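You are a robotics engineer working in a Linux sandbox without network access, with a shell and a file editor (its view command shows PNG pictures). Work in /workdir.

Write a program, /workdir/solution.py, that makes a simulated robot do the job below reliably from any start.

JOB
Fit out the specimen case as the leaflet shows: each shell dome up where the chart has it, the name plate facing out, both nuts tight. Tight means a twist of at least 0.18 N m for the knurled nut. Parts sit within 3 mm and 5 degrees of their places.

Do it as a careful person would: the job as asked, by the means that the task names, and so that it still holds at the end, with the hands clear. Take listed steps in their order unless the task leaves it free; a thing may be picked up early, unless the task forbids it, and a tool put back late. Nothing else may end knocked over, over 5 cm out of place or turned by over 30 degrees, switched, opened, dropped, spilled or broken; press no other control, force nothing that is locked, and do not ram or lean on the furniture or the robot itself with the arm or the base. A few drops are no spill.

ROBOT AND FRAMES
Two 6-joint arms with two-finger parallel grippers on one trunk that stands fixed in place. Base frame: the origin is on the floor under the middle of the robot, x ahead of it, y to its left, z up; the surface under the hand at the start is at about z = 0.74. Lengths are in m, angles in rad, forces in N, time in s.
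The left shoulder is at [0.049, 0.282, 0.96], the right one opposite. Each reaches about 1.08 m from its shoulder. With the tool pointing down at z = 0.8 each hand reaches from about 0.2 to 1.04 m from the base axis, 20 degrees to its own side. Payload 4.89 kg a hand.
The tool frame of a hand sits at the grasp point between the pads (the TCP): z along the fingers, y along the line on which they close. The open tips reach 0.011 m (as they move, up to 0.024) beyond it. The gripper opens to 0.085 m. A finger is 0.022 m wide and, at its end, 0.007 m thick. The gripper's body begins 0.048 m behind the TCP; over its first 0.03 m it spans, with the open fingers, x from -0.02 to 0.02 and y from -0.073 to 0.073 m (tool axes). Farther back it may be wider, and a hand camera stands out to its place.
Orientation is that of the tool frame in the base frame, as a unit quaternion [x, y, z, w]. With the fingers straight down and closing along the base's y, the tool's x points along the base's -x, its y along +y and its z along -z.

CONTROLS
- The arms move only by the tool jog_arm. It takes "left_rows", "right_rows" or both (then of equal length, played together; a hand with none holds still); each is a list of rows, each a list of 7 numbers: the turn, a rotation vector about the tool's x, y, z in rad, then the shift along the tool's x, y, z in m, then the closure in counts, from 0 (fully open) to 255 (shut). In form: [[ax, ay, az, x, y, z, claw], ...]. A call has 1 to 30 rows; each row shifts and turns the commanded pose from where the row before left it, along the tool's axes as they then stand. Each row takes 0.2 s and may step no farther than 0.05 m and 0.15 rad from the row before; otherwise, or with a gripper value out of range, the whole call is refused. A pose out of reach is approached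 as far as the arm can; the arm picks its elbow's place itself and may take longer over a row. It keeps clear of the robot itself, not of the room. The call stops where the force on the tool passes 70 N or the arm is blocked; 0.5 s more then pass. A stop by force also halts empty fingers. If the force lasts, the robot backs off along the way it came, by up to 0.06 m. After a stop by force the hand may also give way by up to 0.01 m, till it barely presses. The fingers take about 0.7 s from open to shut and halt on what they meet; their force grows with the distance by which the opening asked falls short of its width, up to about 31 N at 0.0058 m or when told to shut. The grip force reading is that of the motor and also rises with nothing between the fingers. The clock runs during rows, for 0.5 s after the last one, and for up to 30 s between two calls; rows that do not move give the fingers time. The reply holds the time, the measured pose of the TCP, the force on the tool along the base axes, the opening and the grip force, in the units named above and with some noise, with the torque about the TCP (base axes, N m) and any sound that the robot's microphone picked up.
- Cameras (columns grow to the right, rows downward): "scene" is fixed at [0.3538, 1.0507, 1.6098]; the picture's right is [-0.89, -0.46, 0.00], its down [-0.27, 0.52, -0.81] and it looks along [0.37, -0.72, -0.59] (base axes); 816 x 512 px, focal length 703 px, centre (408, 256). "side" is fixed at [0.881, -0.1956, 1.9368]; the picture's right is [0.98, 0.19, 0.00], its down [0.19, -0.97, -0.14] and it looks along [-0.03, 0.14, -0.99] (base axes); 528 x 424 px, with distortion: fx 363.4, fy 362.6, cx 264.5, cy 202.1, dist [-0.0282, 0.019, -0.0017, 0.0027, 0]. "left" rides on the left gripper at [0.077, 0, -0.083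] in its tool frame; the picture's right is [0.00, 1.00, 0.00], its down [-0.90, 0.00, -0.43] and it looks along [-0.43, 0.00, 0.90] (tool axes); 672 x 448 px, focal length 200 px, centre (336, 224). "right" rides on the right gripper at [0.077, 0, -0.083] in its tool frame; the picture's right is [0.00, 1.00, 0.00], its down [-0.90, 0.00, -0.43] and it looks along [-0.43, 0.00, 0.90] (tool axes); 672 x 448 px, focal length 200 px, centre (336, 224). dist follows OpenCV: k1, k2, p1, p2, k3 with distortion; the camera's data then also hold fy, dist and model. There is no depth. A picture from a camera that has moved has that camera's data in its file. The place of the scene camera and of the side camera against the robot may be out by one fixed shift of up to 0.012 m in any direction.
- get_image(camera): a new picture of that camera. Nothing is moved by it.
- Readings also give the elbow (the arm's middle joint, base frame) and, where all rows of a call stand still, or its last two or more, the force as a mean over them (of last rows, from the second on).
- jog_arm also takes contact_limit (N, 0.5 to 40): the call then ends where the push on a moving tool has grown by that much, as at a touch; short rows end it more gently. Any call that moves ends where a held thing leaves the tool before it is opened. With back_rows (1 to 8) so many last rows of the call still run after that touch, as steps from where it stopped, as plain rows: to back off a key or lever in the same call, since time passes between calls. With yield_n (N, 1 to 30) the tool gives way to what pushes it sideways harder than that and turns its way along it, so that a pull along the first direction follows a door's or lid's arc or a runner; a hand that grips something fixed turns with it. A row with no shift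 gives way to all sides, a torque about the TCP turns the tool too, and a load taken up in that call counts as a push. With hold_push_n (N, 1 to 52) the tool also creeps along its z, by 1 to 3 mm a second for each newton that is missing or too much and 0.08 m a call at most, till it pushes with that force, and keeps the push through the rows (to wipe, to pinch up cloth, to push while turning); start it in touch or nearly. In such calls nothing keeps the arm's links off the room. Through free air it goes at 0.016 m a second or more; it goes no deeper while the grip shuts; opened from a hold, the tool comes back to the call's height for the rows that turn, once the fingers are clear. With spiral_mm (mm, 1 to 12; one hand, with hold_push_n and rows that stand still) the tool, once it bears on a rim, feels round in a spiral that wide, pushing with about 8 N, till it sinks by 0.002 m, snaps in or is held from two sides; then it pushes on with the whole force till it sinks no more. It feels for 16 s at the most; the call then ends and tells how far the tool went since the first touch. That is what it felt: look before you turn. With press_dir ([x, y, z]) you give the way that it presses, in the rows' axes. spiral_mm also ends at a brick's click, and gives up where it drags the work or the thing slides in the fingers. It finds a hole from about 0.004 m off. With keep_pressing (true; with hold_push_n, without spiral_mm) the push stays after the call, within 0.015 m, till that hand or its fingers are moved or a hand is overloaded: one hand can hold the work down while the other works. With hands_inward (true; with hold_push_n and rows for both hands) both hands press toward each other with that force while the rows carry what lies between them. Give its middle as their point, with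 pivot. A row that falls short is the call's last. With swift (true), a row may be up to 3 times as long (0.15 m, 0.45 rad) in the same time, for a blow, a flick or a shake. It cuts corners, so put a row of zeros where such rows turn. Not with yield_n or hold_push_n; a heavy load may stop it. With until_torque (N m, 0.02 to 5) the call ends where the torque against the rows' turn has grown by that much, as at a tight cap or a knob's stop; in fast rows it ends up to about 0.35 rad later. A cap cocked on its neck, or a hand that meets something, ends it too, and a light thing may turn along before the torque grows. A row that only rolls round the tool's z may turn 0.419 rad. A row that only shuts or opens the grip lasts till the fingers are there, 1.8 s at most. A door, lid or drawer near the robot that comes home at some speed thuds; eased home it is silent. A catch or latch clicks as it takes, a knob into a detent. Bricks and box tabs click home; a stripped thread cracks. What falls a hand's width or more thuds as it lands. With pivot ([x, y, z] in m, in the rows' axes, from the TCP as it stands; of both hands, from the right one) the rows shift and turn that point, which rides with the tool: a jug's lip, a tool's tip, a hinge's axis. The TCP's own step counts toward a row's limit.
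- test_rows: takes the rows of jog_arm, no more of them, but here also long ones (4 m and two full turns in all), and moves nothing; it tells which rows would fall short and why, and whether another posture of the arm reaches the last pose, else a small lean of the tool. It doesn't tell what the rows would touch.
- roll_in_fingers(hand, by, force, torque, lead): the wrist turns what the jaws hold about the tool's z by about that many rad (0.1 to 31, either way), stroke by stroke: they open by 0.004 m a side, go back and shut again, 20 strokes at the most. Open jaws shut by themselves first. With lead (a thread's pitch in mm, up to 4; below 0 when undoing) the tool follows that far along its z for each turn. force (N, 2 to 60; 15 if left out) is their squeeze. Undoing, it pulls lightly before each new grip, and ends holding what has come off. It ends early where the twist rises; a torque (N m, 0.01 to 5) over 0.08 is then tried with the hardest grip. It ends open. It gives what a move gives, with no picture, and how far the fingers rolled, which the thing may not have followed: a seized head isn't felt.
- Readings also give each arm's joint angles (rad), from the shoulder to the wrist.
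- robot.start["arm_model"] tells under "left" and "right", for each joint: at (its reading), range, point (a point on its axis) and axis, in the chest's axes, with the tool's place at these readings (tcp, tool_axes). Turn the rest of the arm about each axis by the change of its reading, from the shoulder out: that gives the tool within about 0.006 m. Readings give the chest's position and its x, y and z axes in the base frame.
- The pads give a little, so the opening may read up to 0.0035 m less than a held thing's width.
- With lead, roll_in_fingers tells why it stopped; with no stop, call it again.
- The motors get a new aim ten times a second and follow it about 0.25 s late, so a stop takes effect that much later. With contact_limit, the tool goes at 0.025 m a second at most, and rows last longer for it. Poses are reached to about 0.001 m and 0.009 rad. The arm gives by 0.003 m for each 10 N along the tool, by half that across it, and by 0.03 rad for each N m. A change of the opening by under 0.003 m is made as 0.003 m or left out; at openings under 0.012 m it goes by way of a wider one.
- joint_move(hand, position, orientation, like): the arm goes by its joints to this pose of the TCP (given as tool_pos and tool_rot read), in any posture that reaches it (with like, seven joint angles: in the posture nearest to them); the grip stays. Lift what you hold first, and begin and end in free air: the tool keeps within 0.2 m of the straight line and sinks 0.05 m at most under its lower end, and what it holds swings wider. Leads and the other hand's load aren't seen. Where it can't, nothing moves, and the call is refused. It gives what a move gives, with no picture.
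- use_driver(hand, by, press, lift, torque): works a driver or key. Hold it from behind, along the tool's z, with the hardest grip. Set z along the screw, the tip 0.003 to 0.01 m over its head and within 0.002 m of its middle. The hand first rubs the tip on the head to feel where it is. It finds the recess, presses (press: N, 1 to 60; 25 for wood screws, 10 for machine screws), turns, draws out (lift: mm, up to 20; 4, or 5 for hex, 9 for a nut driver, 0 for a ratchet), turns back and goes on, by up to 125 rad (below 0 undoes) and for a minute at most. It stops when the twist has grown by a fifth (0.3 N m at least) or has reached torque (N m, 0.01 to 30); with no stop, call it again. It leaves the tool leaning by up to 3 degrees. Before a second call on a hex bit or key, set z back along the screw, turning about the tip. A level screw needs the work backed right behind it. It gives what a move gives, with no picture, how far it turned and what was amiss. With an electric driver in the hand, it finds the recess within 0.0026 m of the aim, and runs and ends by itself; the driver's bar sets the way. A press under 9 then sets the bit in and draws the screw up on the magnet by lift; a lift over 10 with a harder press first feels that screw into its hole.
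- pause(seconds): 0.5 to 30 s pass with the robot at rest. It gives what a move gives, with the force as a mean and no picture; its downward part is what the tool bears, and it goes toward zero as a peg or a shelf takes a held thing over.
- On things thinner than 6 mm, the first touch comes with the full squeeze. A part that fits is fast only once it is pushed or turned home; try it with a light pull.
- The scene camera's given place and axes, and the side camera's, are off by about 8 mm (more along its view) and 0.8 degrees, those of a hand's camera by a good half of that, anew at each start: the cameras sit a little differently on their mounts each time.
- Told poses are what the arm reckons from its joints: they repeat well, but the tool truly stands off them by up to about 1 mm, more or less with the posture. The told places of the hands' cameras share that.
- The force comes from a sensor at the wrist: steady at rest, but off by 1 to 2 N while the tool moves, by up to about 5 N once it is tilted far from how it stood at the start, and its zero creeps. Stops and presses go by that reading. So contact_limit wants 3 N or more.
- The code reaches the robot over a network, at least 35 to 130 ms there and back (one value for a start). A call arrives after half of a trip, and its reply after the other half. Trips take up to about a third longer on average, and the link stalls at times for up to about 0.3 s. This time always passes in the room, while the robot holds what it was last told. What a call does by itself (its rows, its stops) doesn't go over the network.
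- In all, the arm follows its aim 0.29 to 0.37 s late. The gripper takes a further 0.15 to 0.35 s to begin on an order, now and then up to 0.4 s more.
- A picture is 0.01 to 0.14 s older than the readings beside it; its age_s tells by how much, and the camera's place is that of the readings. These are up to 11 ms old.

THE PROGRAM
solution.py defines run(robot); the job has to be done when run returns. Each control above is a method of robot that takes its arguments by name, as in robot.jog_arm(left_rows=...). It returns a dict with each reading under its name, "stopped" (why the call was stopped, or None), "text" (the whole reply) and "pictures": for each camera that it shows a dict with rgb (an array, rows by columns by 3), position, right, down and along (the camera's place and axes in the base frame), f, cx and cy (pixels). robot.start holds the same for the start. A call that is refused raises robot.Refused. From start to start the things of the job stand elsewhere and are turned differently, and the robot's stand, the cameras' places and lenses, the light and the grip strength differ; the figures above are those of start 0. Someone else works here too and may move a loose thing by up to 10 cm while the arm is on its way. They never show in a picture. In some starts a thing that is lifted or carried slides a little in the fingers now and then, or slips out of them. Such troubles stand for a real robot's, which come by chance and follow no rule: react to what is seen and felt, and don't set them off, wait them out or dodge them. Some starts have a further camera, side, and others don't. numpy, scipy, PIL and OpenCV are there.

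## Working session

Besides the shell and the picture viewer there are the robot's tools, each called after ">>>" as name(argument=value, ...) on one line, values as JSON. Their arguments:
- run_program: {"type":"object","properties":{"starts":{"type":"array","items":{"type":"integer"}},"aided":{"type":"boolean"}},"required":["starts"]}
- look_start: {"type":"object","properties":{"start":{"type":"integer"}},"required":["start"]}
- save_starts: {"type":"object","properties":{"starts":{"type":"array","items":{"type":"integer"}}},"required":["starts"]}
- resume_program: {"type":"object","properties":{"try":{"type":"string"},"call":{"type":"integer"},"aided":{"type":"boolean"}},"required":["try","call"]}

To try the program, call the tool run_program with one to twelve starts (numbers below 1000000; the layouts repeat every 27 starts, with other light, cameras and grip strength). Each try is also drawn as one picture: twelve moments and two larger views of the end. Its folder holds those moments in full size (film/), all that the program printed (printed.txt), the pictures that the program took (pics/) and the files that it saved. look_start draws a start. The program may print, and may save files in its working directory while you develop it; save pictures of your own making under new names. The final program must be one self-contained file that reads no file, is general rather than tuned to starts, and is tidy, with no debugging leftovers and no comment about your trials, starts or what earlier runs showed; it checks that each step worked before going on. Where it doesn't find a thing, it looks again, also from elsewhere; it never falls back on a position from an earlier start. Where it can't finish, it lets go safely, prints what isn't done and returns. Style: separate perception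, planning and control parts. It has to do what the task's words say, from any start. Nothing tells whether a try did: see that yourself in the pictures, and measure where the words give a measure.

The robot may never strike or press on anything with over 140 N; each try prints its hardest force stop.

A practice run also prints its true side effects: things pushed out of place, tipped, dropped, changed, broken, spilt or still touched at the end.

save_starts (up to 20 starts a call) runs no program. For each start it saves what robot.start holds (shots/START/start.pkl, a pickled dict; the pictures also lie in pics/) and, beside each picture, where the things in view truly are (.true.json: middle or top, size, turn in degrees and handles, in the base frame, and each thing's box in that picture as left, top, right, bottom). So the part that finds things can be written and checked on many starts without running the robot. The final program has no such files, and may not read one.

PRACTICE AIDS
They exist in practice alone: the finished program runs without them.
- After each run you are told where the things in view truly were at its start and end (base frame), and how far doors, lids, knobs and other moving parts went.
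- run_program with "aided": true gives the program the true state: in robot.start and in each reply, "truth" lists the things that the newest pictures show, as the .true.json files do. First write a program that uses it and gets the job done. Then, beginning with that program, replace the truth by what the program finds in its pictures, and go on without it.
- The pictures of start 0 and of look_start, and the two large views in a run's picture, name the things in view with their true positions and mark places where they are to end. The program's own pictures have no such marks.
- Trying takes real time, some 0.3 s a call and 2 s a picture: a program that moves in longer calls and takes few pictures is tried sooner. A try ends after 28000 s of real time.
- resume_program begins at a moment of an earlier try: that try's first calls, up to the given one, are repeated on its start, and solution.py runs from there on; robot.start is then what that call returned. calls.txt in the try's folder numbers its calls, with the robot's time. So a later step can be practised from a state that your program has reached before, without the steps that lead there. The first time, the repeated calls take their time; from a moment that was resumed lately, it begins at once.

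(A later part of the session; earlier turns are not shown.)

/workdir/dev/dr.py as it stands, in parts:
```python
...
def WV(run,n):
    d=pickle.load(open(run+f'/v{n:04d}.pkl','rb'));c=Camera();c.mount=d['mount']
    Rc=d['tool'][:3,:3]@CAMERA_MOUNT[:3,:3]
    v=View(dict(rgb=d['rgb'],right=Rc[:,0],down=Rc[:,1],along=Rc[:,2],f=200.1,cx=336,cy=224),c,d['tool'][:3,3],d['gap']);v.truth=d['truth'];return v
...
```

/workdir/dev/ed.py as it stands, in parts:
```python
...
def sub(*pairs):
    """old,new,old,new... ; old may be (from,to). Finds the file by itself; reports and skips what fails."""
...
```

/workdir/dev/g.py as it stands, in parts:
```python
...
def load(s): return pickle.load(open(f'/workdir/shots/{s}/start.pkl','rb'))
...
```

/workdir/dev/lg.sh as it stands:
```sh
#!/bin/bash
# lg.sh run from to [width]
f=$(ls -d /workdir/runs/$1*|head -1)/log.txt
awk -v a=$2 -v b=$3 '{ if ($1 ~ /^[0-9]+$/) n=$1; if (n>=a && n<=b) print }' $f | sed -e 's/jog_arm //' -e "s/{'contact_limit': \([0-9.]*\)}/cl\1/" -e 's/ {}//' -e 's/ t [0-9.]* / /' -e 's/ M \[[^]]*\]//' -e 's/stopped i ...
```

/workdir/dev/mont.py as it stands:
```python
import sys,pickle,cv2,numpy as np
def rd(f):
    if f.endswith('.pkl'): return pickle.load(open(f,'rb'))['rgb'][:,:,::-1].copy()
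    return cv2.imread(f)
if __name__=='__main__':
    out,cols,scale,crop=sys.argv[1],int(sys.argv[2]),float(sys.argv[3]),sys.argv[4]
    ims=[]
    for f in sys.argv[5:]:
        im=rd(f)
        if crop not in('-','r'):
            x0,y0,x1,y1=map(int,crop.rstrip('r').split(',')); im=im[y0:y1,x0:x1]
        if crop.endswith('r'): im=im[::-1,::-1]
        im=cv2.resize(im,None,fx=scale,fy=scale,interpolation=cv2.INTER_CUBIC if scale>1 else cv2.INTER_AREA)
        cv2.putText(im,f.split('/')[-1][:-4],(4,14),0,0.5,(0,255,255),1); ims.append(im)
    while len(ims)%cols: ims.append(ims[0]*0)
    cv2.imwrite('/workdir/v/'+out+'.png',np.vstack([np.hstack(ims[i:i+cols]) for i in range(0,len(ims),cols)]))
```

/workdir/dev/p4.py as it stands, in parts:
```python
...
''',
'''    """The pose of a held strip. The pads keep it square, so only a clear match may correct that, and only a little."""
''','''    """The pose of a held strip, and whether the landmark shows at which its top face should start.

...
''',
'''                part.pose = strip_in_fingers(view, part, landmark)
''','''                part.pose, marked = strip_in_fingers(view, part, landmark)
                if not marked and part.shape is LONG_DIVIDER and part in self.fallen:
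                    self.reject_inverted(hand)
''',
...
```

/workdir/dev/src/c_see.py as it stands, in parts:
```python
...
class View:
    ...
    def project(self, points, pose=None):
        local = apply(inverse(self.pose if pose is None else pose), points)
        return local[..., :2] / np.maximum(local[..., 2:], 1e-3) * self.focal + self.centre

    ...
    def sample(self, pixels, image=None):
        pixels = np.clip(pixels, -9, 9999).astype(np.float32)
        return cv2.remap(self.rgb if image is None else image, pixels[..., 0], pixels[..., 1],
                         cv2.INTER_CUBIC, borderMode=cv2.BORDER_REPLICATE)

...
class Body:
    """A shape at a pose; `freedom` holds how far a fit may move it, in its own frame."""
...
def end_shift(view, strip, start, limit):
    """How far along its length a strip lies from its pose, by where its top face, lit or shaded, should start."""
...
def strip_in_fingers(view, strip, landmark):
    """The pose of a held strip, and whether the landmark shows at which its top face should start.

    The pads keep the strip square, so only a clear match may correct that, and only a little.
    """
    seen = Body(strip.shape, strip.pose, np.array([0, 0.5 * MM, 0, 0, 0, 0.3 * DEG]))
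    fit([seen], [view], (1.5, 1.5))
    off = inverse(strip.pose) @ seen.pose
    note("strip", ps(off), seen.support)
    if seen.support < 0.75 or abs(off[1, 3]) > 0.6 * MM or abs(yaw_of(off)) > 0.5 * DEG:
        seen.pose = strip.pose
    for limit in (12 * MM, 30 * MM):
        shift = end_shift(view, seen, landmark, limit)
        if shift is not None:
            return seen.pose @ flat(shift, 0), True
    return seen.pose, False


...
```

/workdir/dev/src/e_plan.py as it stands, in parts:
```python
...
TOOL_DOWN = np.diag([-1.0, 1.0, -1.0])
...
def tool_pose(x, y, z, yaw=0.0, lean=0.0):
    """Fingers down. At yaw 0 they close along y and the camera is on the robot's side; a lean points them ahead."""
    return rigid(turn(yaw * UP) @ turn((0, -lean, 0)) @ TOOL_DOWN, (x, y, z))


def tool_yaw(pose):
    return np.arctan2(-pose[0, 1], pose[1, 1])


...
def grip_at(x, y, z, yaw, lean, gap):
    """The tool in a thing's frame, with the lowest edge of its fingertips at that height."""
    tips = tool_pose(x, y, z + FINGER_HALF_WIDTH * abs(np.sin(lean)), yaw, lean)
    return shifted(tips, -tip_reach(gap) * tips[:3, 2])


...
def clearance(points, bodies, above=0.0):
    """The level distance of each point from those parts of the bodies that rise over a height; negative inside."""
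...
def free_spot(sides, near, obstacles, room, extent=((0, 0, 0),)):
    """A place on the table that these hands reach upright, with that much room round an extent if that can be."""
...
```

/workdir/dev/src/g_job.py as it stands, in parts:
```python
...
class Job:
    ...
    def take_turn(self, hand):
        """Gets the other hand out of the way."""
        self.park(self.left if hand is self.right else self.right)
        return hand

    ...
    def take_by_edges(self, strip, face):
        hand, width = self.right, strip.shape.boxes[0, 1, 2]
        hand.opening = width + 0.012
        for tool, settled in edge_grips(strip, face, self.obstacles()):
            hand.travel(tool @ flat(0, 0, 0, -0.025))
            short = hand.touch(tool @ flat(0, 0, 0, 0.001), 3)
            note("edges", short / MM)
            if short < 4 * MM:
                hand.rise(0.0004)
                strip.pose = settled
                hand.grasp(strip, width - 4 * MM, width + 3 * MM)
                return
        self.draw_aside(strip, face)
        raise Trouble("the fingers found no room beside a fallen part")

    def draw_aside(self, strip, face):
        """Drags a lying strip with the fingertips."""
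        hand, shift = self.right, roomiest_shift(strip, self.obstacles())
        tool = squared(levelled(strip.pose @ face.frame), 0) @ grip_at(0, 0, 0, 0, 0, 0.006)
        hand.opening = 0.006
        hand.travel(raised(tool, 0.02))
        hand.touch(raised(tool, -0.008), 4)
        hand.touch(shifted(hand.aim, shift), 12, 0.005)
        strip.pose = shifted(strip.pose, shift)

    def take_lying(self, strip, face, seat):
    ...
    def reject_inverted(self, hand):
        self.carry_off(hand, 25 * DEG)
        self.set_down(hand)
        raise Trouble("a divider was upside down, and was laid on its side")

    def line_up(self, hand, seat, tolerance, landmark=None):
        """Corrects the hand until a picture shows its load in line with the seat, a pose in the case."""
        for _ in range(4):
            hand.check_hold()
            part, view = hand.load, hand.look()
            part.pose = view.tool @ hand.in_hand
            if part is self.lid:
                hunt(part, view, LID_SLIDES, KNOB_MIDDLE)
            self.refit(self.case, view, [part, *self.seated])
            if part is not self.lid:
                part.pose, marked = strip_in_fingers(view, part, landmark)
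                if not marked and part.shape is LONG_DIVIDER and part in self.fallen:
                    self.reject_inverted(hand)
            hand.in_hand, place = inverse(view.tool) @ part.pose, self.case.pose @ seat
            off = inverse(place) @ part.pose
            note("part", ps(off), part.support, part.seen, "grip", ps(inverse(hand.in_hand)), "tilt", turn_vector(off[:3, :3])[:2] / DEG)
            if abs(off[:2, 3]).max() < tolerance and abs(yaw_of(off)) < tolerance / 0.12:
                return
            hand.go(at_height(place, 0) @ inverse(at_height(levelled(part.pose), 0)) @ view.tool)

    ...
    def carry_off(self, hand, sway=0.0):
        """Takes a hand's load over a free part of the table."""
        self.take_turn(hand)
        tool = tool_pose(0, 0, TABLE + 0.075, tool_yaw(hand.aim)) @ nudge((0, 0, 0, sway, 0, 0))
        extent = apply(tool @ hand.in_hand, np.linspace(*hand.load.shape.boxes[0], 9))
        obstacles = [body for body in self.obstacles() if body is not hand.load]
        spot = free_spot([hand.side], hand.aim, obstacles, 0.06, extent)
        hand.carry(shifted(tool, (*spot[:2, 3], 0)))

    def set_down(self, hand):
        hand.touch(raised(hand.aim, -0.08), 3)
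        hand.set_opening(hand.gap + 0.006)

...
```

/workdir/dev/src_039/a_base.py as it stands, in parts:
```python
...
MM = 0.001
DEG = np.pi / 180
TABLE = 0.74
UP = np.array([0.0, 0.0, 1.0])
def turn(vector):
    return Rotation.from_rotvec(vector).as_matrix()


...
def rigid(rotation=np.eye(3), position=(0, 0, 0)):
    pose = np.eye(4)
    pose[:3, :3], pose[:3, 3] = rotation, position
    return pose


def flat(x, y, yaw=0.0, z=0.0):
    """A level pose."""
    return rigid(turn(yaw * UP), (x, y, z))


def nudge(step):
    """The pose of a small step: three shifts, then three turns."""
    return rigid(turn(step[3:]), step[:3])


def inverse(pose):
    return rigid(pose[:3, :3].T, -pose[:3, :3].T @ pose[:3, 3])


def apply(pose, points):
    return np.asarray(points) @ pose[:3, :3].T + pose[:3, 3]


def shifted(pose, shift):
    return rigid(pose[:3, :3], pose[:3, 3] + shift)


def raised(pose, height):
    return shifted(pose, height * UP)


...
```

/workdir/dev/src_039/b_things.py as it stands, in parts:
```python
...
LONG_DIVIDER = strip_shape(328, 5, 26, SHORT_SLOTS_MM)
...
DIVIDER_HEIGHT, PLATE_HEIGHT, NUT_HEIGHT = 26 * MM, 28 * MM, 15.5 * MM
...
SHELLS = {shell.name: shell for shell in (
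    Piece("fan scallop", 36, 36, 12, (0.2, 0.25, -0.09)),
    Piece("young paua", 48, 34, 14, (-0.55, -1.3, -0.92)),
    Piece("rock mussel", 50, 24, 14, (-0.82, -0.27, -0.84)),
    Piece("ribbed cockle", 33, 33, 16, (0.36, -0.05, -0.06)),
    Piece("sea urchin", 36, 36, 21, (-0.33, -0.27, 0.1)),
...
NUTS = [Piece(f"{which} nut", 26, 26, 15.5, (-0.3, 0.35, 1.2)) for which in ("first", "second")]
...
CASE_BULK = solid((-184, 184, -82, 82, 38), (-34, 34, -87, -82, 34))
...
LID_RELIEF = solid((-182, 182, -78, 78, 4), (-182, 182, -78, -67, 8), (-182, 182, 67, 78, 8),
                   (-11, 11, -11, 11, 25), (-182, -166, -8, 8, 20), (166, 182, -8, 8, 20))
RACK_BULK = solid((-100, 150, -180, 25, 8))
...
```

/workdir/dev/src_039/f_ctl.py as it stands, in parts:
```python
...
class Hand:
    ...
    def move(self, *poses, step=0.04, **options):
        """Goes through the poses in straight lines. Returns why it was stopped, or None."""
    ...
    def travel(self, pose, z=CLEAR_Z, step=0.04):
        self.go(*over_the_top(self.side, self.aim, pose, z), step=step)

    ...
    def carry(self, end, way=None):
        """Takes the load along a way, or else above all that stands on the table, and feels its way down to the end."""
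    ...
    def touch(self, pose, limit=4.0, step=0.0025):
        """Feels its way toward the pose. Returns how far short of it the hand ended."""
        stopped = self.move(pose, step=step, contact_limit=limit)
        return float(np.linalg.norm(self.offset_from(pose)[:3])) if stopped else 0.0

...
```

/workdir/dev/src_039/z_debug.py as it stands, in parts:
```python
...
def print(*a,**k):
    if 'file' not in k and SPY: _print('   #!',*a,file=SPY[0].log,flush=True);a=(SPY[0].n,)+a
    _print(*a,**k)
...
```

```bash
cd /workdir/dev; ./lg.sh 040_start247 144 285 175 | grep -v "get_image\|refit" | cut -c1-175
```

```text
144 left 2 [0.5613,0.5006,0.9811] [0.001,1.0,0.0,-0.001] F [-0.4,0.1,-0.2] gap 0.0851 0.2
145 right 2 [0.7808,-0.3552,0.814] [0.994,0.052,-0.003,-0.1] F [1.1,0.0,-0.2] gap 0.018 0.1
146 right 26 [0.7844,-0.1484,0.8574] [-0.003,1.0,0.002,-0.003] F [0.7,-0.3,-0.2] gap 0.0848 0.1
148 right 8 [0.9117,-0.3262,0.8556] [-0.003,1.0,0.003,-0.002] F [0.8,0.4,-0.5] gap 0.0848 0.0
150 right 5 [0.9114,-0.2361,0.8315] [-0.003,1.0,0.002,-0.003] F [1.1,-0.1,-0.6] gap 0.0848 0.1
152 right 7 [0.9123,-0.4161,0.8303] [-0.003,1.0,0.003,-0.002] F [0.7,0.5,-0.7] gap 0.0848 0.1
154 right 5 [0.842,-0.3262,0.8323] [-0.003,1.0,0.002,-0.002] F [0.4,-0.4,-0.6] gap 0.0848 0.0
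   # fallen 0 0.54 (837.2 -338.5 774.2 yaw -174.06) tilt [-0.73  0.02  0.  ] from (835.0 -327.0 748.0 yaw -173.80)
156 right 3 [0.8489,-0.3372,0.803] [-0.054,0.999,0.001,-0.003] F [1.1,0.0,-0.3] gap 0.0176 0.0
157 right 6 cl4.0 [0.8489,-0.3373,0.781] [-0.054,0.999,0.001,-0.003] F [0.7,-0.7,-0.4] gap 0.0176 0.0
158 right 1 [0.8489,-0.3373,0.7809] [-0.054,0.999,0.001,-0.002] F [0.8,-0.7,-0.4] gap 0.0049 39.1
159 right 2 [0.8489,-0.3374,0.7964] [-0.054,0.999,0.001,-0.003] F [0.9,-0.2,-1.0] gap 0.0049 39.0
160 right 22 [0.6983,-0.0379,0.8404] [0.725,-0.689,-0.004,-0.001] F [1.1,0.1,-0.7] gap 0.0049 39.1
161 right 4 cl8 [0.6978,-0.0378,0.8229] [0.725,-0.689,-0.004,-0.001] F [0.5,-0.3,-0.7] gap 0.0049 38.7
   # strip (-0.0 0.0 0.0 yaw -0.19) 0.69
163 right 7 [0.7892,0.0399,0.8336] [0.708,-0.672,0.147,-0.156] F [-0.4,-0.4,1.1] gap 0.0049 39.4
164 right 4 cl8 [0.7892,0.04,0.8151] [0.709,-0.673,0.146,-0.155] F [-0.4,-0.1,1.9] gap 0.0049 39.0
165 right 28 cl3 [0.7884,0.0404,0.7995] [0.709,-0.673,0.146,-0.155] F [-0.3,0.0,2.9] gap 0.0049 38.9 TOUCH 9
166 right 1 [0.7882,0.0404,0.8011] [0.709,-0.673,0.146,-0.155] F [-1.2,-0.2,4.2] gap 0.0108 0.1
   #! long divider: a divider was upside down,and was laid on its side
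167 left 2 [0.5612,0.5006,0.9811] [0.001,1.0,0.0,-0.001] F [-0.5,0.1,-0.2] gap 0.0851 0.1
168 right 2 [0.7761,0.0394,0.8287] [0.709,-0.673,0.146,-0.155] F [-0.1,0.1,0.5] gap 0.0108 0.0
169 right 17 [0.7863,-0.1491,0.8558] [-0.002,1.0,0.003,-0.002] F [0.9,0.4,-0.3] gap 0.0851 0.1
171 right 7 [0.853,0.0156,0.8571] [-0.003,1.0,0.002,-0.003] F [0.7,0.0,-0.5] gap 0.0851 0.0
173 right 4 [0.8189,0.0799,0.8325] [-0.003,1.0,0.002,-0.002] F [0.5,-0.1,-1.2] gap 0.0851 0.0
175 right 6 [0.8805,-0.06,0.8317] [-0.002,1.0,0.003,-0.002] F [0.5,-0.2,-1.2] gap 0.0851 0.0
177 right 5 [0.8087,0.0303,0.8321] [-0.003,1.0,0.002,-0.002] F [1.2,0.0,-1.2] gap 0.0851 0.0
   # fallen 2 0.85 (798.7 30.9 744.4 yaw -87.25) tilt [ 0.7   0.08 -0.  ] from (802.5 29.2 771.2 yaw 93.00)
179 right 14 [0.7969,0.0539,0.7998] [0.687,0.727,-0.001,-0.002] F [-1.9,-2.2,20.7] gap 0.0392 4.3
180 right 15 cl3 [0.7968,0.0539,0.8] [0.687,0.727,-0.001,-0.002] F [0.1,-0.3,3.6] gap 0.0383 1.1 TOUCH 3
   # edges 38.11
181 right 4 [0.7957,0.0761,0.7998] [0.69,0.724,0.002,-0.003] F [-2.7,-2.5,20.7] gap 0.0392 4.2
182 right 15 cl3 [0.7955,0.076,0.8002] [0.69,0.724,0.003,-0.003] F [1.0,-0.4,2.6] gap 0.0383 0.1 TOUCH 3
   # edges 38.28
183 right 6 [0.8012,-0.0261,0.8001] [0.69,0.724,0.002,0.0] F [-2.7,-1.2,23.1] gap 0.0392 4.3
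184 right 16 cl3 [0.8011,-0.0261,0.8002] [0.69,0.724,-0.001,-0.003] F [-1.3,0.5,2.6] gap 0.0383 2.2 TOUCH 2
   # edges 38.41
185 right 7 [0.7939,0.1063,0.8] [0.69,0.724,0.003,0.001] F [-1.9,-2.8,21.5] gap 0.0392 4.3
186 right 15 cl3 [0.7943,0.1063,0.8002] [0.69,0.724,0.002,-0.001] F [1.7,-0.4,2.9] gap 0.0383 0.4 TOUCH 3
   # edges 38.24
187 right 5 [0.7988,0.0311,0.7957] [0.69,0.724,0.003,0.001] F [0.7,-0.6,0.6] gap 0.0065 0.0 STOP 5 force on the tool passed its limit at 70 N (the readings are from after the 
   #! long divider: the right hand was STOP 5 force on the tool passed its limit at 70 N (the readings are from after the stop); the commanded pose is now the measured one
188 left 2 [0.5617,0.5003,0.9809] [0.001,1.0,0.0,-0.001] F [-1.0,-0.8,0.0] gap 0.0851 0.1
189 right 2 [0.7986,0.0307,0.83] [0.69,0.724,0.004,0.001] F [1.0,0.3,-1.3] gap 0.0065 0.0
190 right 13 [0.7853,-0.1492,0.8555] [0.001,1.0,0.003,0.001] F [0.9,0.3,-0.5] gap 0.0848 0.2
192 right 7 [0.8498,0.023,0.857] [0.001,1.0,0.002,0.001] F [0.6,-0.3,-1.0] gap 0.0848 0.0
194 right 4 [0.8143,0.0879,0.8327] [0.001,1.0,0.003,0.001] F [0.9,-0.1,-0.5] gap 0.0848 0.1
196 right 6 [0.8629,-0.0602,0.8322] [0.002,1.0,0.003,0.001] F [0.7,0.6,-1.0] gap 0.0848 0.0
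198 right 5 [0.7923,0.0303,0.8316] [0.001,1.0,0.003,0.001] F [0.6,-0.3,-0.6] gap 0.0848 0.1
   # fallen 1 0.80 (798.7 30.9 744.8 yaw -87.33) tilt [-2.28 -0.04 -0.  ] from (785.8 30.3 741.8 yaw -87.25)
200 right 15 [0.7996,0.054,0.7995] [0.691,0.722,-0.006,-0.009] F [-0.9,-1.9,18.8] gap 0.0389 3.9
201 right 15 cl3 [0.7991,0.054,0.7994] [0.692,0.722,-0.009,-0.011] F [1.7,0.4,3.5] gap 0.038 0.6 TOUCH 3
   # edges 37.19
202 right 4 [0.7978,0.0756,0.7995] [0.692,0.722,-0.005,-0.008] F [-0.9,-2.6,17.8] gap 0.0389 3.2
203 right 15 cl3 [0.7974,0.0754,0.7999] [0.692,0.722,-0.008,-0.01] F [0.4,-0.3,-0.6] gap 0.0376 0.5 TOUCH 3
   # edges 37.70
204 right 6 [0.8026,-0.026,0.7998] [0.692,0.722,-0.005,-0.008] F [-2.7,-1.5,22.2] gap 0.0389 5.0
205 right 15 cl3 [0.8025,-0.026,0.7998] [0.692,0.722,-0.009,-0.011] F [-0.1,0.5,3.6] gap 0.038 1.0 TOUCH 3
   # edges 37.52
206 right 7 [0.7958,0.1059,0.7997] [0.691,0.722,-0.004,-0.009] F [-1.3,-1.6,19.4] gap 0.0389 3.8
207 right 15 cl3 [0.7956,0.106,0.7998] [0.691,0.722,-0.007,-0.009] F [2.0,0.4,1.9] gap 0.0376 0.0 TOUCH 3
   # edges 37.61
208 right 5 [0.8,0.0305,0.7881] [0.691,0.722,0.005,0.001] F [2.3,-0.5,0.2] gap 0.0056 0.0
209 right 12 cl4 [0.7994,0.0306,0.7689] [0.691,0.722,0.005,0.001] F [1.4,0.5,0.7] gap 0.0059 0.1 TOUCH 11
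210 right 5 cl12 [0.7862,0.0522,0.7692] [0.691,0.722,0.005,0.001] F [3.0,-0.7,-0.8] gap 0.0056 0.0
   #! long divider: the fingers found no room beside a fallen part
211 left 2 [0.562,0.5001,0.9811] [0.001,1.0,0.0,-0.001] F [-0.6,0.3,0.3] gap 0.0851 0.0
212 right 2 [0.7855,0.0523,0.8295] [0.692,0.722,0.005,0.0] F [0.3,0.4,-1.5] gap 0.0059 0.1
213 right 13 [0.7855,-0.1495,0.8568] [0.0,1.0,0.0,0.001] F [0.4,0.3,-0.7] gap 0.0848 0.0
215 right 8 [0.8364,0.044,0.8583] [0.001,1.0,0.002,0.003] F [0.2,-0.5,-1.5] gap 0.0848 0.0
217 right 4 [0.8005,0.107,0.8321] [0.001,1.0,0.002,0.003] F [0.7,0.3,-0.8] gap 0.0848 0.0
219 right 6 [0.8491,-0.0382,0.8321] [0.001,1.0,0.002,0.003] F [1.0,0.8,-0.5] gap 0.0848 0.1
221 right 5 [0.7802,0.0513,0.8307] [0.001,1.0,0.002,0.003] F [0.4,0.1,-1.2] gap 0.0848 0.0
   # fallen 1 0.94 (798.3 31.0 744.9 yaw -87.18) tilt [-0.59  0.08  0.  ] from (773.1 51.9 742.8 yaw -87.33)
223 right 14 [0.7976,0.0531,0.7943] [0.69,0.723,-0.001,-0.002] F [0.0,-0.8,10.5] gap 0.038 2.1
224 right 13 cl3 [0.7976,0.0531,0.7942] [0.69,0.724,-0.003,-0.004] F [0.7,0.0,0.2] gap 0.0376 0.1 TOUCH 3
   # edges 31.87
225 right 4 [0.7954,0.0758,0.7943] [0.69,0.723,0.001,-0.002] F [0.6,-0.5,-0.2] gap 0.0376 0.1 STOP 4 force on the tool passed its limit at 70 N (the readings are from after th
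   #! long divider: the right hand was STOP 4 force on the tool passed its limit at 70 N (the readings are from after the stop); the commanded pose is now the measured one
226 left 2 [0.5621,0.5,0.9811] [0.001,1.0,0.0,-0.001] F [-0.9,-0.1,0.2] gap 0.0851 0.0
227 right 2 [0.7957,0.0757,0.8298] [0.69,0.723,0.002,-0.002] F [0.6,0.2,-1.3] gap 0.0376 0.1
228 right 13 [0.7748,-0.1475,0.8564] [0.0,1.0,0.001,0.001] F [0.6,0.3,-1.2] gap 0.0851 0.0
230 right 7 [0.8489,0.0229,0.8567] [0.0,1.0,0.0,0.0] F [0.9,-0.3,-1.3] gap 0.0851 0.0
232 right 4 [0.8134,0.0886,0.8317] [0.0,1.0,0.0,0.0] F [0.9,-0.8,-0.9] gap 0.0851 0.0
234 right 6 [0.8608,-0.0589,0.8315] [0.0,1.0,0.001,0.0] F [0.5,0.0,-0.8] gap 0.0851 0.1
236 right 5 [0.7921,0.0312,0.831] [0.0,1.0,0.001,0.0] F [0.7,-0.1,-0.8] gap 0.0851 0.1
   # fallen 1 0.96 (798.4 30.9 744.6 yaw -87.31) tilt [ 0.59  0.1  -0.  ] from (785.2 30.4 742.5 yaw -87.18)
238 right 14 [0.7974,0.0542,0.7945] [0.691,0.723,0.001,0.001] F [0.9,-1.3,12.7] gap 0.0376 1.3
239 right 13 cl3 [0.7975,0.0541,0.7944] [0.691,0.723,0.0,-0.001] F [0.7,0.3,1.0] gap 0.0376 0.0 TOUCH 3
   # edges 32.29
240 right 4 [0.7964,0.0764,0.7943] [0.691,0.723,0.002,-0.001] F [1.6,-1.1,10.4] gap 0.0376 0.7
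241 right 13 cl3 [0.7963,0.0765,0.7943] [0.691,0.723,0.001,-0.001] F [0.7,-0.3,1.2] gap 0.0376 0.7 TOUCH 3
   # edges 32.16
242 right 6 [0.8013,-0.026,0.7998] [0.691,0.723,0.001,0.001] F [-2.4,-2.8,20.5] gap 0.0383 3.9
243 right 15 cl3 [0.8012,-0.026,0.7999] [0.691,0.723,-0.003,-0.002] F [-0.3,0.2,2.8] gap 0.0376 0.9 TOUCH 3
   # edges 37.94
244 right 7 [0.7947,0.1061,0.7894] [0.691,0.723,0.008,0.004] F [0.7,0.3,-0.9] gap 0.0376 0.1
245 right 11 cl3 [0.7949,0.1063,0.7657] [0.691,0.723,0.008,0.004] F [0.5,-0.2,-0.7] gap 0.0376 0.2 TOUCH 11
   # edges 3.54
246 right 1 [0.795,0.1063,0.7658] [0.691,0.723,0.008,0.004] F [0.6,-0.4,-0.8] gap 0.0376 0.1
247 right 1 [0.7951,0.1062,0.7658] [0.691,0.723,0.005,-0.001] F [0.7,0.2,-1.1] gap 0.0259 41.5
248 right 28 [0.6711,0.0066,0.8596] [0.125,0.939,0.318,0.039] F [1.4,-0.3,1.6] gap 0.0259 41.6
249 right 5 [0.6446,-0.014,0.8644] [0.0,0.924,0.383,-0.003] F [1.6,0.2,1.5] gap 0.0259 41.2
250 left 15 [0.7376,0.0439,0.8901] [-0.001,0.924,-0.382,-0.001] F [-1.3,1.3,1.2] gap 0.018 0.0
251 left 10 cl4.0 [0.7377,0.016,0.8619] [-0.001,0.924,-0.383,-0.001] F [-1.0,1.2,1.5] gap 0.018 0.0
252 left 1 [0.7377,0.0161,0.8618] [0.001,0.924,-0.383,0.0] F [-1.3,1.9,1.3] gap 0.0052 39.2
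253 right 1 [0.6447,-0.0141,0.8644] [0.0,0.924,0.383,-0.004] F [1.0,-0.2,1.7] gap 0.0356 0.1
254 right 2 [0.6451,-0.0421,0.8925] [0.001,0.924,0.383,-0.003] F [0.5,0.0,1.1] gap 0.036 0.1
255 right 14 [0.5603,-0.4997,0.9791] [0.001,1.0,0.002,0.0] F [0.6,0.0,-1.2] gap 0.0844 0.0
256 left 28 [0.6944,-0.0257,0.8402] [-0.661,0.749,-0.038,0.033] F [-0.7,-0.8,-0.1] gap 0.0049 39.0
257 left 4 [0.6882,-0.0318,0.8367] [0.738,-0.674,-0.001,-0.001] F [-1.2,0.6,-0.1] gap 0.0049 39.1
258 left 3 cl8 [0.6882,-0.0311,0.8231] [0.738,-0.674,-0.001,-0.001] F [-1.2,-0.1,0.5] gap 0.0049 39.4
   # strip (-0.0 -0.2 0.0 yaw -0.19) 0.89
260 left 28 [0.6714,0.5021,0.8333] [0.723,-0.661,0.136,-0.149] F [-1.7,-1.1,0.3] gap 0.0049 39.0
261 left 2 [0.6703,0.5401,0.8332] [0.722,-0.658,0.145,-0.157] F [-1.7,-1.1,0.4] gap 0.0049 39.3
262 left 4 cl8 [0.6706,0.5399,0.815] [0.721,-0.658,0.146,-0.158] F [-1.3,-0.4,0.2] gap 0.0049 39.0
263 left 28 cl3 [0.6703,0.5406,0.77] [0.721,-0.659,0.144,-0.158] F [-0.5,-1.0,1.1] gap 0.0049 39.2 TOUCH 20
264 left 1 [0.6703,0.5406,0.7701] [0.721,-0.659,0.145,-0.159] F [-0.8,-1.1,0.6] gap 0.0108 0.0
   #! long divider: a divider was upside down,and was laid on its side
265 left 2 [0.6566,0.5391,0.8304] [0.722,-0.658,0.145,-0.159] F [-1.3,-1.0,-0.1] gap 0.0108 0.0
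266 right 2 [0.5605,-0.4994,0.979] [0.001,1.0,0.002,-0.001] F [0.2,0.1,-1.1] gap 0.0844 0.1
267 left 18 [0.5596,0.5003,0.9801] [0.001,1.0,0.0,-0.002] F [-1.4,0.1,-0.3] gap 0.0848 0.0
268 right 13 [0.7745,-0.146,0.8566] [0.001,1.0,0.001,-0.001] F [0.3,-0.8,-0.9] gap 0.0844 0.1
270 right 15 [0.6009,0.3058,0.8587] [0.001,1.0,0.001,-0.001] F [0.7,-0.6,-1.1] gap 0.0848 0.0
272 right 4 [0.5711,0.3319,0.8326] [0.001,1.0,0.001,-0.001] F [0.4,-0.6,-0.4] gap 0.0844 0.1
274 right 5 [0.6379,0.2832,0.8319] [0.001,1.0,0.001,-0.001] F [0.0,-0.3,-0.9] gap 0.0844 0.1
276 right 5 [0.5664,0.3366,0.8327] [0.001,1.0,0.001,-0.001] F [0.9,-0.3,-1.3] gap 0.0844 0.2
   # fallen 1 0.68 (669.5 522.2 745.0 yaw 95.17) tilt [-0.15 -0.   -0.  ] from (685.6 524.9 740.3 yaw 95.15)
278 right 18 [0.5595,0.3527,0.8283] [0.675,0.738,0.002,-0.001] F [0.8,-1.0,-0.9] gap 0.0065 0.0
279 right 28 cl4 [0.5607,0.3531,0.8272] [0.675,0.738,0.003,-0.001] F [0.4,-0.2,-0.8] gap 0.0065 0.1
   #! long divider: the robot refused: row 1 steps farther than a row can; nothing moved
280 left 2 [0.5599,0.5001,0.9802] [0.0,1.0,0.0,-0.002] F [-1.4,-0.4,-0.5] gap 0.0848 0.0
281 right 2 [0.552,0.3396,0.8568] [0.675,0.738,0.005,-0.001] F [0.7,-0.1,-1.7] gap 0.0065 0.0
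   #! FAILED ['long divider']
282 right 24 [0.5582,-0.5011,0.9765] [0.0,1.0,0.005,0.001] F [0.7,0.2,-0.7] gap 0.0851 0.0
```

View /workdir/runs/040_start247/film.png

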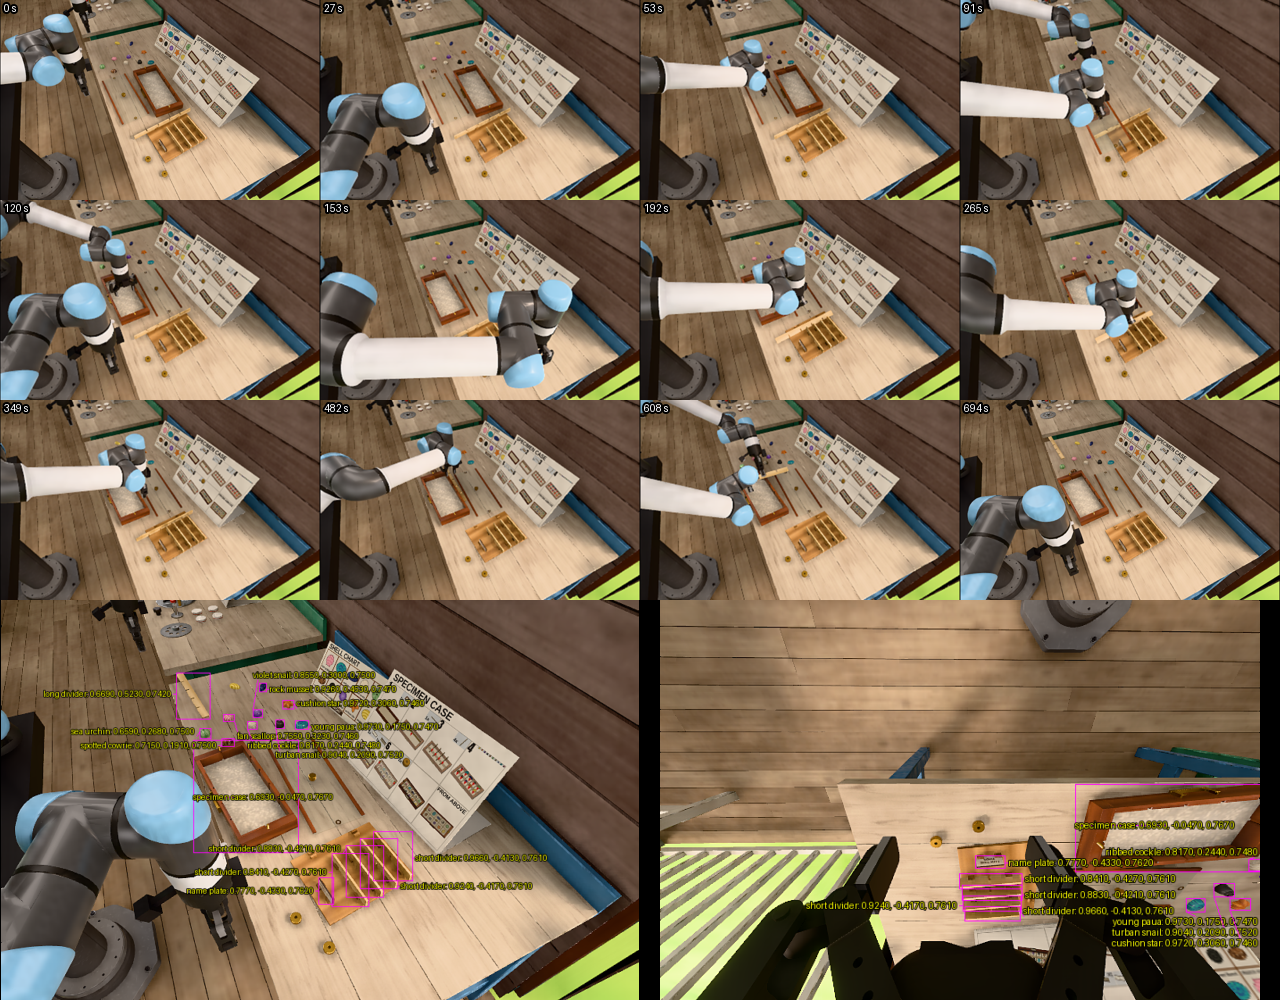

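```bash
cd /workdir/dev; python3 mont.py a 2 1.5 100,60,570,400r ../runs/040_start247/v0162.pkl ../runs/040_start247/v0259.pkl ../runs/040_start247/v0237.pkl ../runs/040_start247/v0271.pkl
```

```text
(no output)
```

View /workdir/v/a.png

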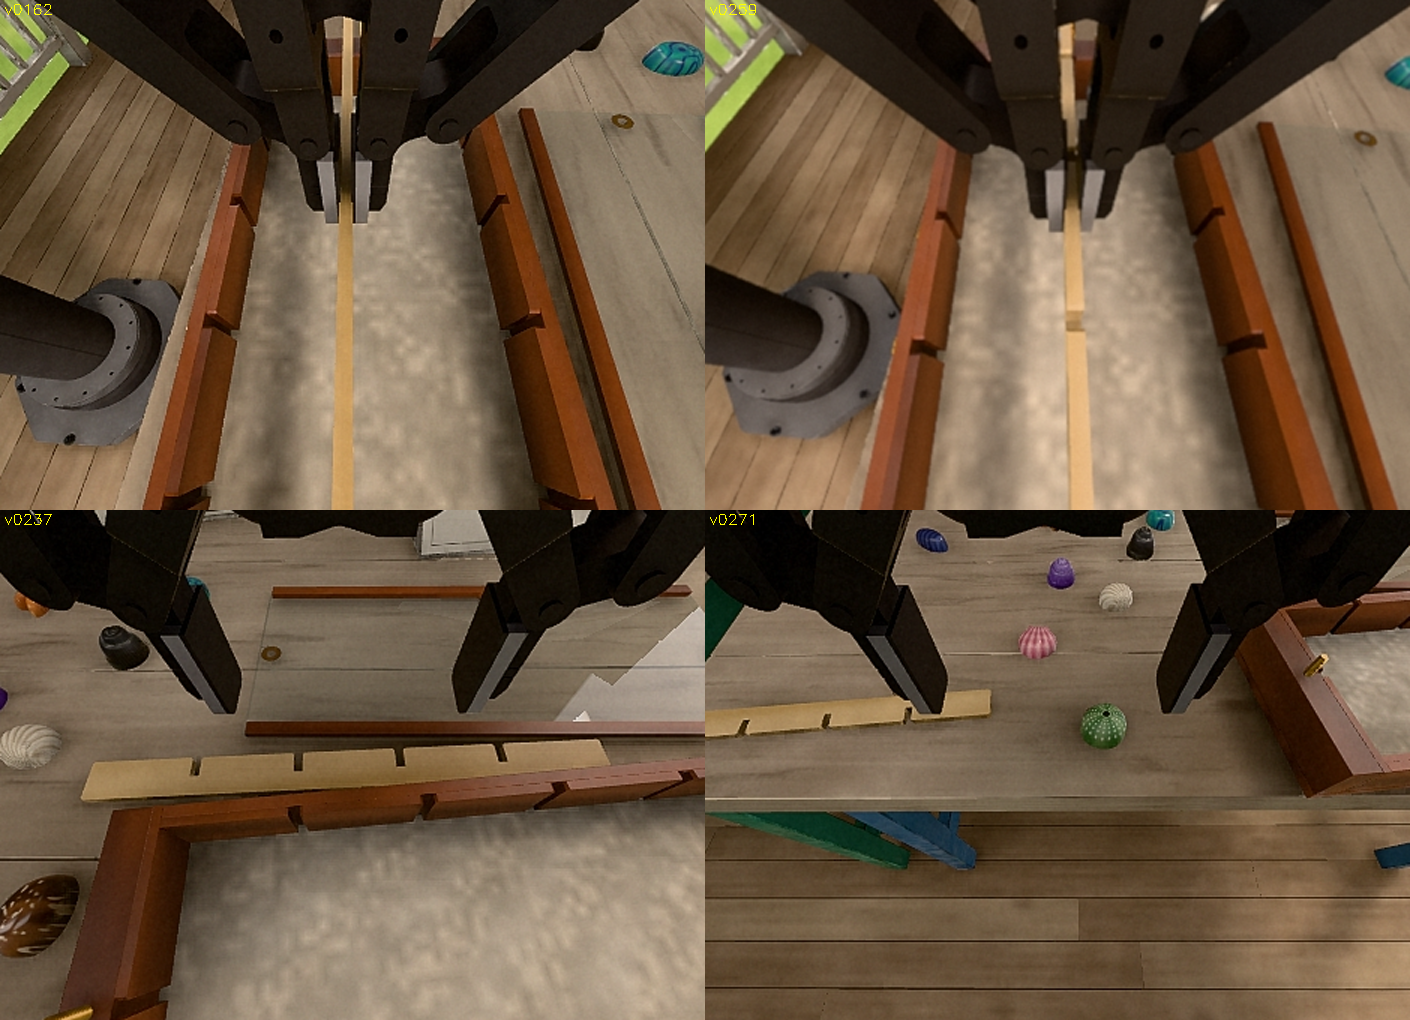

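```bash
cd /workdir/dev; cat > t23.py <<'E'
from dr import *
def rough(view,strip,lo,hi):
    along=np.arange(lo,hi,.5)*MM
    pts=np.stack([np.c_[along,np.full((len(along),2),(y,DIVIDER_HEIGHT))] for y in (-MM,0,MM)])
    px=view.project(apply(strip.pose,pts))
    light=np.log(np.maximum(view.sample(px),0)+8).mean(axis=(0,2))
    return abs(light-ndimage.median_filter(light,41,mode='nearest')).max()
def show(run,n,g,tag=''):
    v=WV(run,n)
    tool=rigid(turn((g[3]*DEG-np.pi)*UP)@TOOL_DOWN,np.array(g[:3])*MM)
    s=Body(LONG_DIVIDER,v.tool@inverse(tool))
    print(run[-12:],n,tag,g[0],'notch %.2f'%rough(v,s,g[0]-120,g[0]-25),'plain %.2f'%rough(v,s,-88,-42))
for run in sorted(glob.glob('/workdir/runs/03[1789]_*')):
    n=None
    for l in open(run+'/log.txt'):
        m=re.match(r'(\d+) get_image (\w+)',l)
        if m and m[2]!='scene': n=int(m[1]);side=m[2]
        if 'DONE long' in l: break
        m=re.match(r'\s+# part .* grip \((\S+) (\S+) (\S+) yaw (\S+)\)',l)
        if m: show(run,n,[float(x) for x in m.groups()],side);break
show('/workdir/runs/040_start247',162,[12,0,32.8,180],'INVERTED')
show('/workdir/runs/040_start247',259,[17,0,32.8,180],'left')
E
python3 t23.py
```

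```text
s/031_start0 70 right 0.7 notch 1.02 plain 0.02
s/031_start1 82 right -0.0 notch 1.30 plain 0.01
/031_start12 137 right 17.8 notch 0.83 plain 0.51
s/031_start4 83 right 4.1 notch 1.34 plain 0.01
s/031_start5 92 left 17.4 notch 0.46 plain 0.01
s/031_start7 92 left 15.6 notch 1.04 plain 0.01
037_start224 101 right -0.0 notch 0.84 plain 0.84
037_start225 101 right 2.6 notch 1.56 plain 0.01
037_start227 84 right -0.3 notch 0.95 plain 0.02
037_start228 118 right -1.3 notch 0.94 plain 0.01
037_start229 84 right -1.0 notch 1.09 plain 0.01
037_start230 92 right 0.3 notch 1.01 plain 0.01
037_start231 101 right -14.1 notch 1.06 plain 0.02
037_start232 101 right 1.7 notch 1.09 plain 0.02
037_start233 101 right 0.0 notch 0.37 plain 0.37
037_start234 136 left 16.8 notch 1.09 plain 0.03
037_start241 118 right -0.4 notch 1.71 plain 0.02
038_start235 84 right -0.3 notch 1.28 plain 0.01
038_start236 84 right -0.3 notch 1.23 plain 0.02
038_start237 84 right 0.6 notch 1.23 plain 0.01
038_start238 84 right -0.3 notch 1.56 plain 0.02
038_start239 84 right -0.6 notch 1.29 plain 0.02
038_start240 84 right 0.4 notch 1.20 plain 0.01
038_start242 84 right -1.1 notch 1.28 plain 0.01
038_start243 101 right 0.7 notch 1.02 plain 0.01
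038_start244 84 right -0.4 notch 0.98 plain 0.01
038_start245 84 right -0.7 notch 0.92 plain 0.01
038_start246 84 right -0.1 notch 1.13 plain 0.02
038_start268 84 right 0.7 notch 1.20 plain 0.03
039_start248 86 right 0.4 notch 1.27 plain 0.01
039_start249 86 right 0.3 notch 0.97 plain 0.01
039_start250 86 right -0.2 notch 1.74 plain 0.03
039_start251 95 right -0.3 notch 0.92 plain 0.01
039_start252 86 right -1.2 notch 1.24 plain 0.01
039_start253 86 right 0.9 notch 1.67 plain 0.02
039_start254 86 right -0.1 notch 1.19 plain 0.01
039_start255 86 right -0.3 notch 1.45 plain 0.01
039_start256 95 right -1.1 notch 1.34 plain 0.01
039_start257 86 right 0.2 notch 0.99 plain 0.02
039_start258 86 right -0.2 notch 1.26 plain 0.02
040_start247 162 INVERTED 12 notch 0.03 plain 0.03
040_start247 259 left 17 notch 0.44 plain 0.01
```

```bash
cd /workdir/dev; cat > p5.py <<'E'
from ed import sub
sub(
'''    """The pose of a held strip, and whether the landmark shows at which its top face should start.

    The pads keep the strip square, so only a clear match may correct that, and only a little.
    """
''','''    """The pose of a held strip. The pads keep it square, so only a clear match may correct that, and only a little."""
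''',
'''    for limit in (12 * MM, 30 * MM):
        shift = end_shift(view, seen, landmark, limit)
        if shift is not None:
            return seen.pose @ flat(shift, 0), True
    return seen.pose, False
''','''    shift = end_shift(view, seen, landmark, 12 * MM) or end_shift(view, seen, landmark, 30 * MM)
    return seen.pose @ flat(shift or 0, 0)


def notches_show(view, divider):
    """Whether anything interrupts the top face of a held divider below the camera."""
    along = (inverse(divider.pose) @ view.tool)[0, 3] + np.arange(-120, -25, 0.5) * MM
    points = np.stack([np.c_[along, np.full((len(along), 2), (y, DIVIDER_HEIGHT))] for y in (-MM, 0, MM)])
    light = np.log(np.maximum(view.sample(view.project(apply(divider.pose, points))), 0) + 8).mean(axis=(0, 2))
    return abs(light - ndimage.median_filter(light, 41, mode="nearest")).max() > 0.12
''',
'''                part.pose, marked = strip_in_fingers(view, part, landmark)
                if not marked and part.shape is LONG_DIVIDER and part in self.fallen:
                    self.reject_inverted(hand)
''','''                part.pose = strip_in_fingers(view, part, landmark)
            if part.shape is LONG_DIVIDER and part in self.fallen and not notches_show(view, part):
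                self.reject_inverted(hand)
''',
'hand.travel(tool @ flat(0, 0, 0, -0.025))','hand.travel(tool @ flat(0, 0, 0, -0.055))',
'''        hand.travel(raised(tool, 0.02))
        hand.touch(raised(tool, -0.008), 4)
        hand.touch(shifted(hand.aim, shift), 12, 0.005)
        strip.pose = shifted(strip.pose, shift)
''','''        hand.travel(raised(tool, 0.055))
        if hand.touch(raised(tool, -0.008), 4) < 0.014:
            hand.move(shifted(hand.aim, shift), step=0.003, hold_push_n=5)
            strip.pose = shifted(strip.pose, shift)
''',
('''        """Takes a hand's load over a free part of the table."""''','    def set_down'),
'''        """Takes a hand's load over a free part of the table; a strip stays within the right hand's reach."""
        self.take_turn(hand)
        obstacles, options = [body for body in self.obstacles() if body is not hand.load], []
        sides = {hand.side, "right"} if hand.load in self.strips else {hand.side}
        for yaw in (tool_yaw(hand.aim), 0, 45 * DEG, -45 * DEG):
            tool = tool_pose(0, 0, TABLE + 0.075, yaw) @ nudge((0, 0, 0, sway, 0, 0))
            extent = apply(tool @ hand.in_hand, np.linspace(*hand.load.shape.boxes[0], 9))
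            spot = (*free_spot(sides, hand.aim, obstacles, 0.06, extent)[:2, 3], 0)
            options.append((min(clearance(extent + spot, obstacles).min(), 0.045), shifted(tool, spot)))
        hand.carry(max(options, key=itemgetter(0))[1])

''',
)
E
python3 p5.py
cat > t24.py <<'E'
from dr import *
exec(open('src/z_debug.py').read().split("class Spy")[0])
import pickle
for run in sorted(glob.glob('/workdir/runs/039*')):
    n,d=pickle.load(open(run+'/state_search_for_the_shells.pkl','rb'))
    case,lid,rack=d['case'][2],d['lid'][2],d['rack'][1]
    P={**SHELLS,**{n.name:n for n in NUTS}}
    obs=[Body(CASE_BULK,case),Body(LID_RELIEF,lid),Body(RACK_BULK,rack)]+[Body(P[k].bulk,v[2]) for k,v in d['pieces'][1].items()]
    in_hand=inverse(grip_at(0,0,9*MM,0,0,5*MM));out=[]
    for sides in (['right'],['left','right']):
      for yaw in (90,0,45,-45):
        tool=tool_pose(0,0,TABLE+.075,yaw*DEG);extent=apply(tool@in_hand,np.linspace(*LONG_DIVIDER.boxes[0],9))
        s=(*free_spot(sides,case,obs,.06,extent)[:2,3],0)
        out.append('%d:(%.2f %.2f) %.0f'%(yaw,s[0],s[1],clearance(extent+s,obs).min()/MM))
    print(run[-3:],*out)
E
python3 t24.py
```

```text
247 90:(0.81 -0.03) 8 0:(0.88 -0.60) 40 45:(0.67 0.20) 10 -45:(0.67 -0.60) 60 90:(0.81 -0.03) 8 0:(0.71 0.16) 14 45:(0.67 0.20) 10 -45:(0.70 0.20) 3
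248 90:(0.81 -0.09) 8 0:(0.67 -0.35) 24 45:(0.68 0.10) 9 -45:(0.69 0.18) 15 90:(0.81 -0.04) 9 0:(0.67 0.08) 20 45:(0.68 0.10) 9 -45:(0.69 0.18) 15
249 90:(0.70 -0.50) 37 0:(0.67 -0.59) 44 45:(0.67 0.07) -2 -45:(0.67 -0.60) 29 90:(0.82 0.03) 7 0:(0.79 0.09) 16 45:(0.67 0.07) -2 -45:(0.72 0.15) -3
250 90:(0.69 -0.59) 60 0:(0.67 -0.59) 64 45:(0.67 -0.60) 26 -45:(0.67 -0.53) 64 90:(0.81 0.03) 12 0:(0.71 0.18) 18 45:(0.68 0.17) -1 -45:(0.70 0.20) -3
251 90:(0.68 -0.48) 22 0:(0.67 -0.56) 33 45:(0.68 0.12) 3 -45:(0.67 -0.51) 25 90:(0.81 0.01) 11 0:(0.68 0.10) 18 45:(0.68 0.12) 3 -45:(0.69 0.19) 11
252 90:(0.67 -0.58) 43 0:(0.71 0.16) 31 45:(0.67 -0.37) 9 -45:(0.67 -0.57) 61 90:(0.80 0.03) 7 0:(0.71 0.16) 31 45:(0.67 0.16) 1 -45:(0.70 0.20) -1
253 90:(0.67 -0.58) 62 0:(0.72 -0.50) 63 45:(0.77 -0.56) 64 -45:(0.67 -0.42) 63 90:(0.81 0.05) 9 0:(0.71 -0.15) 16 45:(0.69 -0.20) -0 -45:(0.67 -0.08) -31
254 90:(0.67 -0.54) 61 0:(0.68 -0.54) 61 45:(0.69 -0.60) 61 -45:(0.67 -0.45) 66 90:(0.82 0.02) 6 0:(0.72 0.18) 15 45:(0.67 0.17) 2 -45:(0.67 0.23) -21
255 90:(0.82 -0.08) 11 0:(0.72 -0.58) 64 45:(0.89 -0.60) 36 -45:(0.67 -0.52) 64 90:(0.82 0.00) 10 0:(0.72 0.17) 20 45:(0.69 0.18) 8 -45:(0.71 0.19) -9
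256 90:(0.71 -0.58) 33 0:(0.89 -0.60) 47 45:(0.71 -0.37) 13 -45:(0.67 0.23) 30 90:(0.81 -0.03) 11 0:(0.67 0.11) 15 45:(0.68 0.21) 9 -45:(0.67 0.23) 30
257 90:(0.82 -0.03) 3 0:(0.67 0.19) 18 45:(0.67 0.10) 5 -45:(0.67 -0.56) 66 90:(0.82 -0.03) 3 0:(0.67 0.19) 18 45:(0.67 0.10) 5 -45:(0.67 0.23) 23
258 90:(0.81 -0.05) 6 0:(0.67 -0.38) 47 45:(0.67 -0.47) 42 -45:(0.67 0.21) 30 90:(0.81 -0.05) 6 0:(0.70 0.18) 12 45:(0.67 0.22) 32 -45:(0.67 0.21) 30
```

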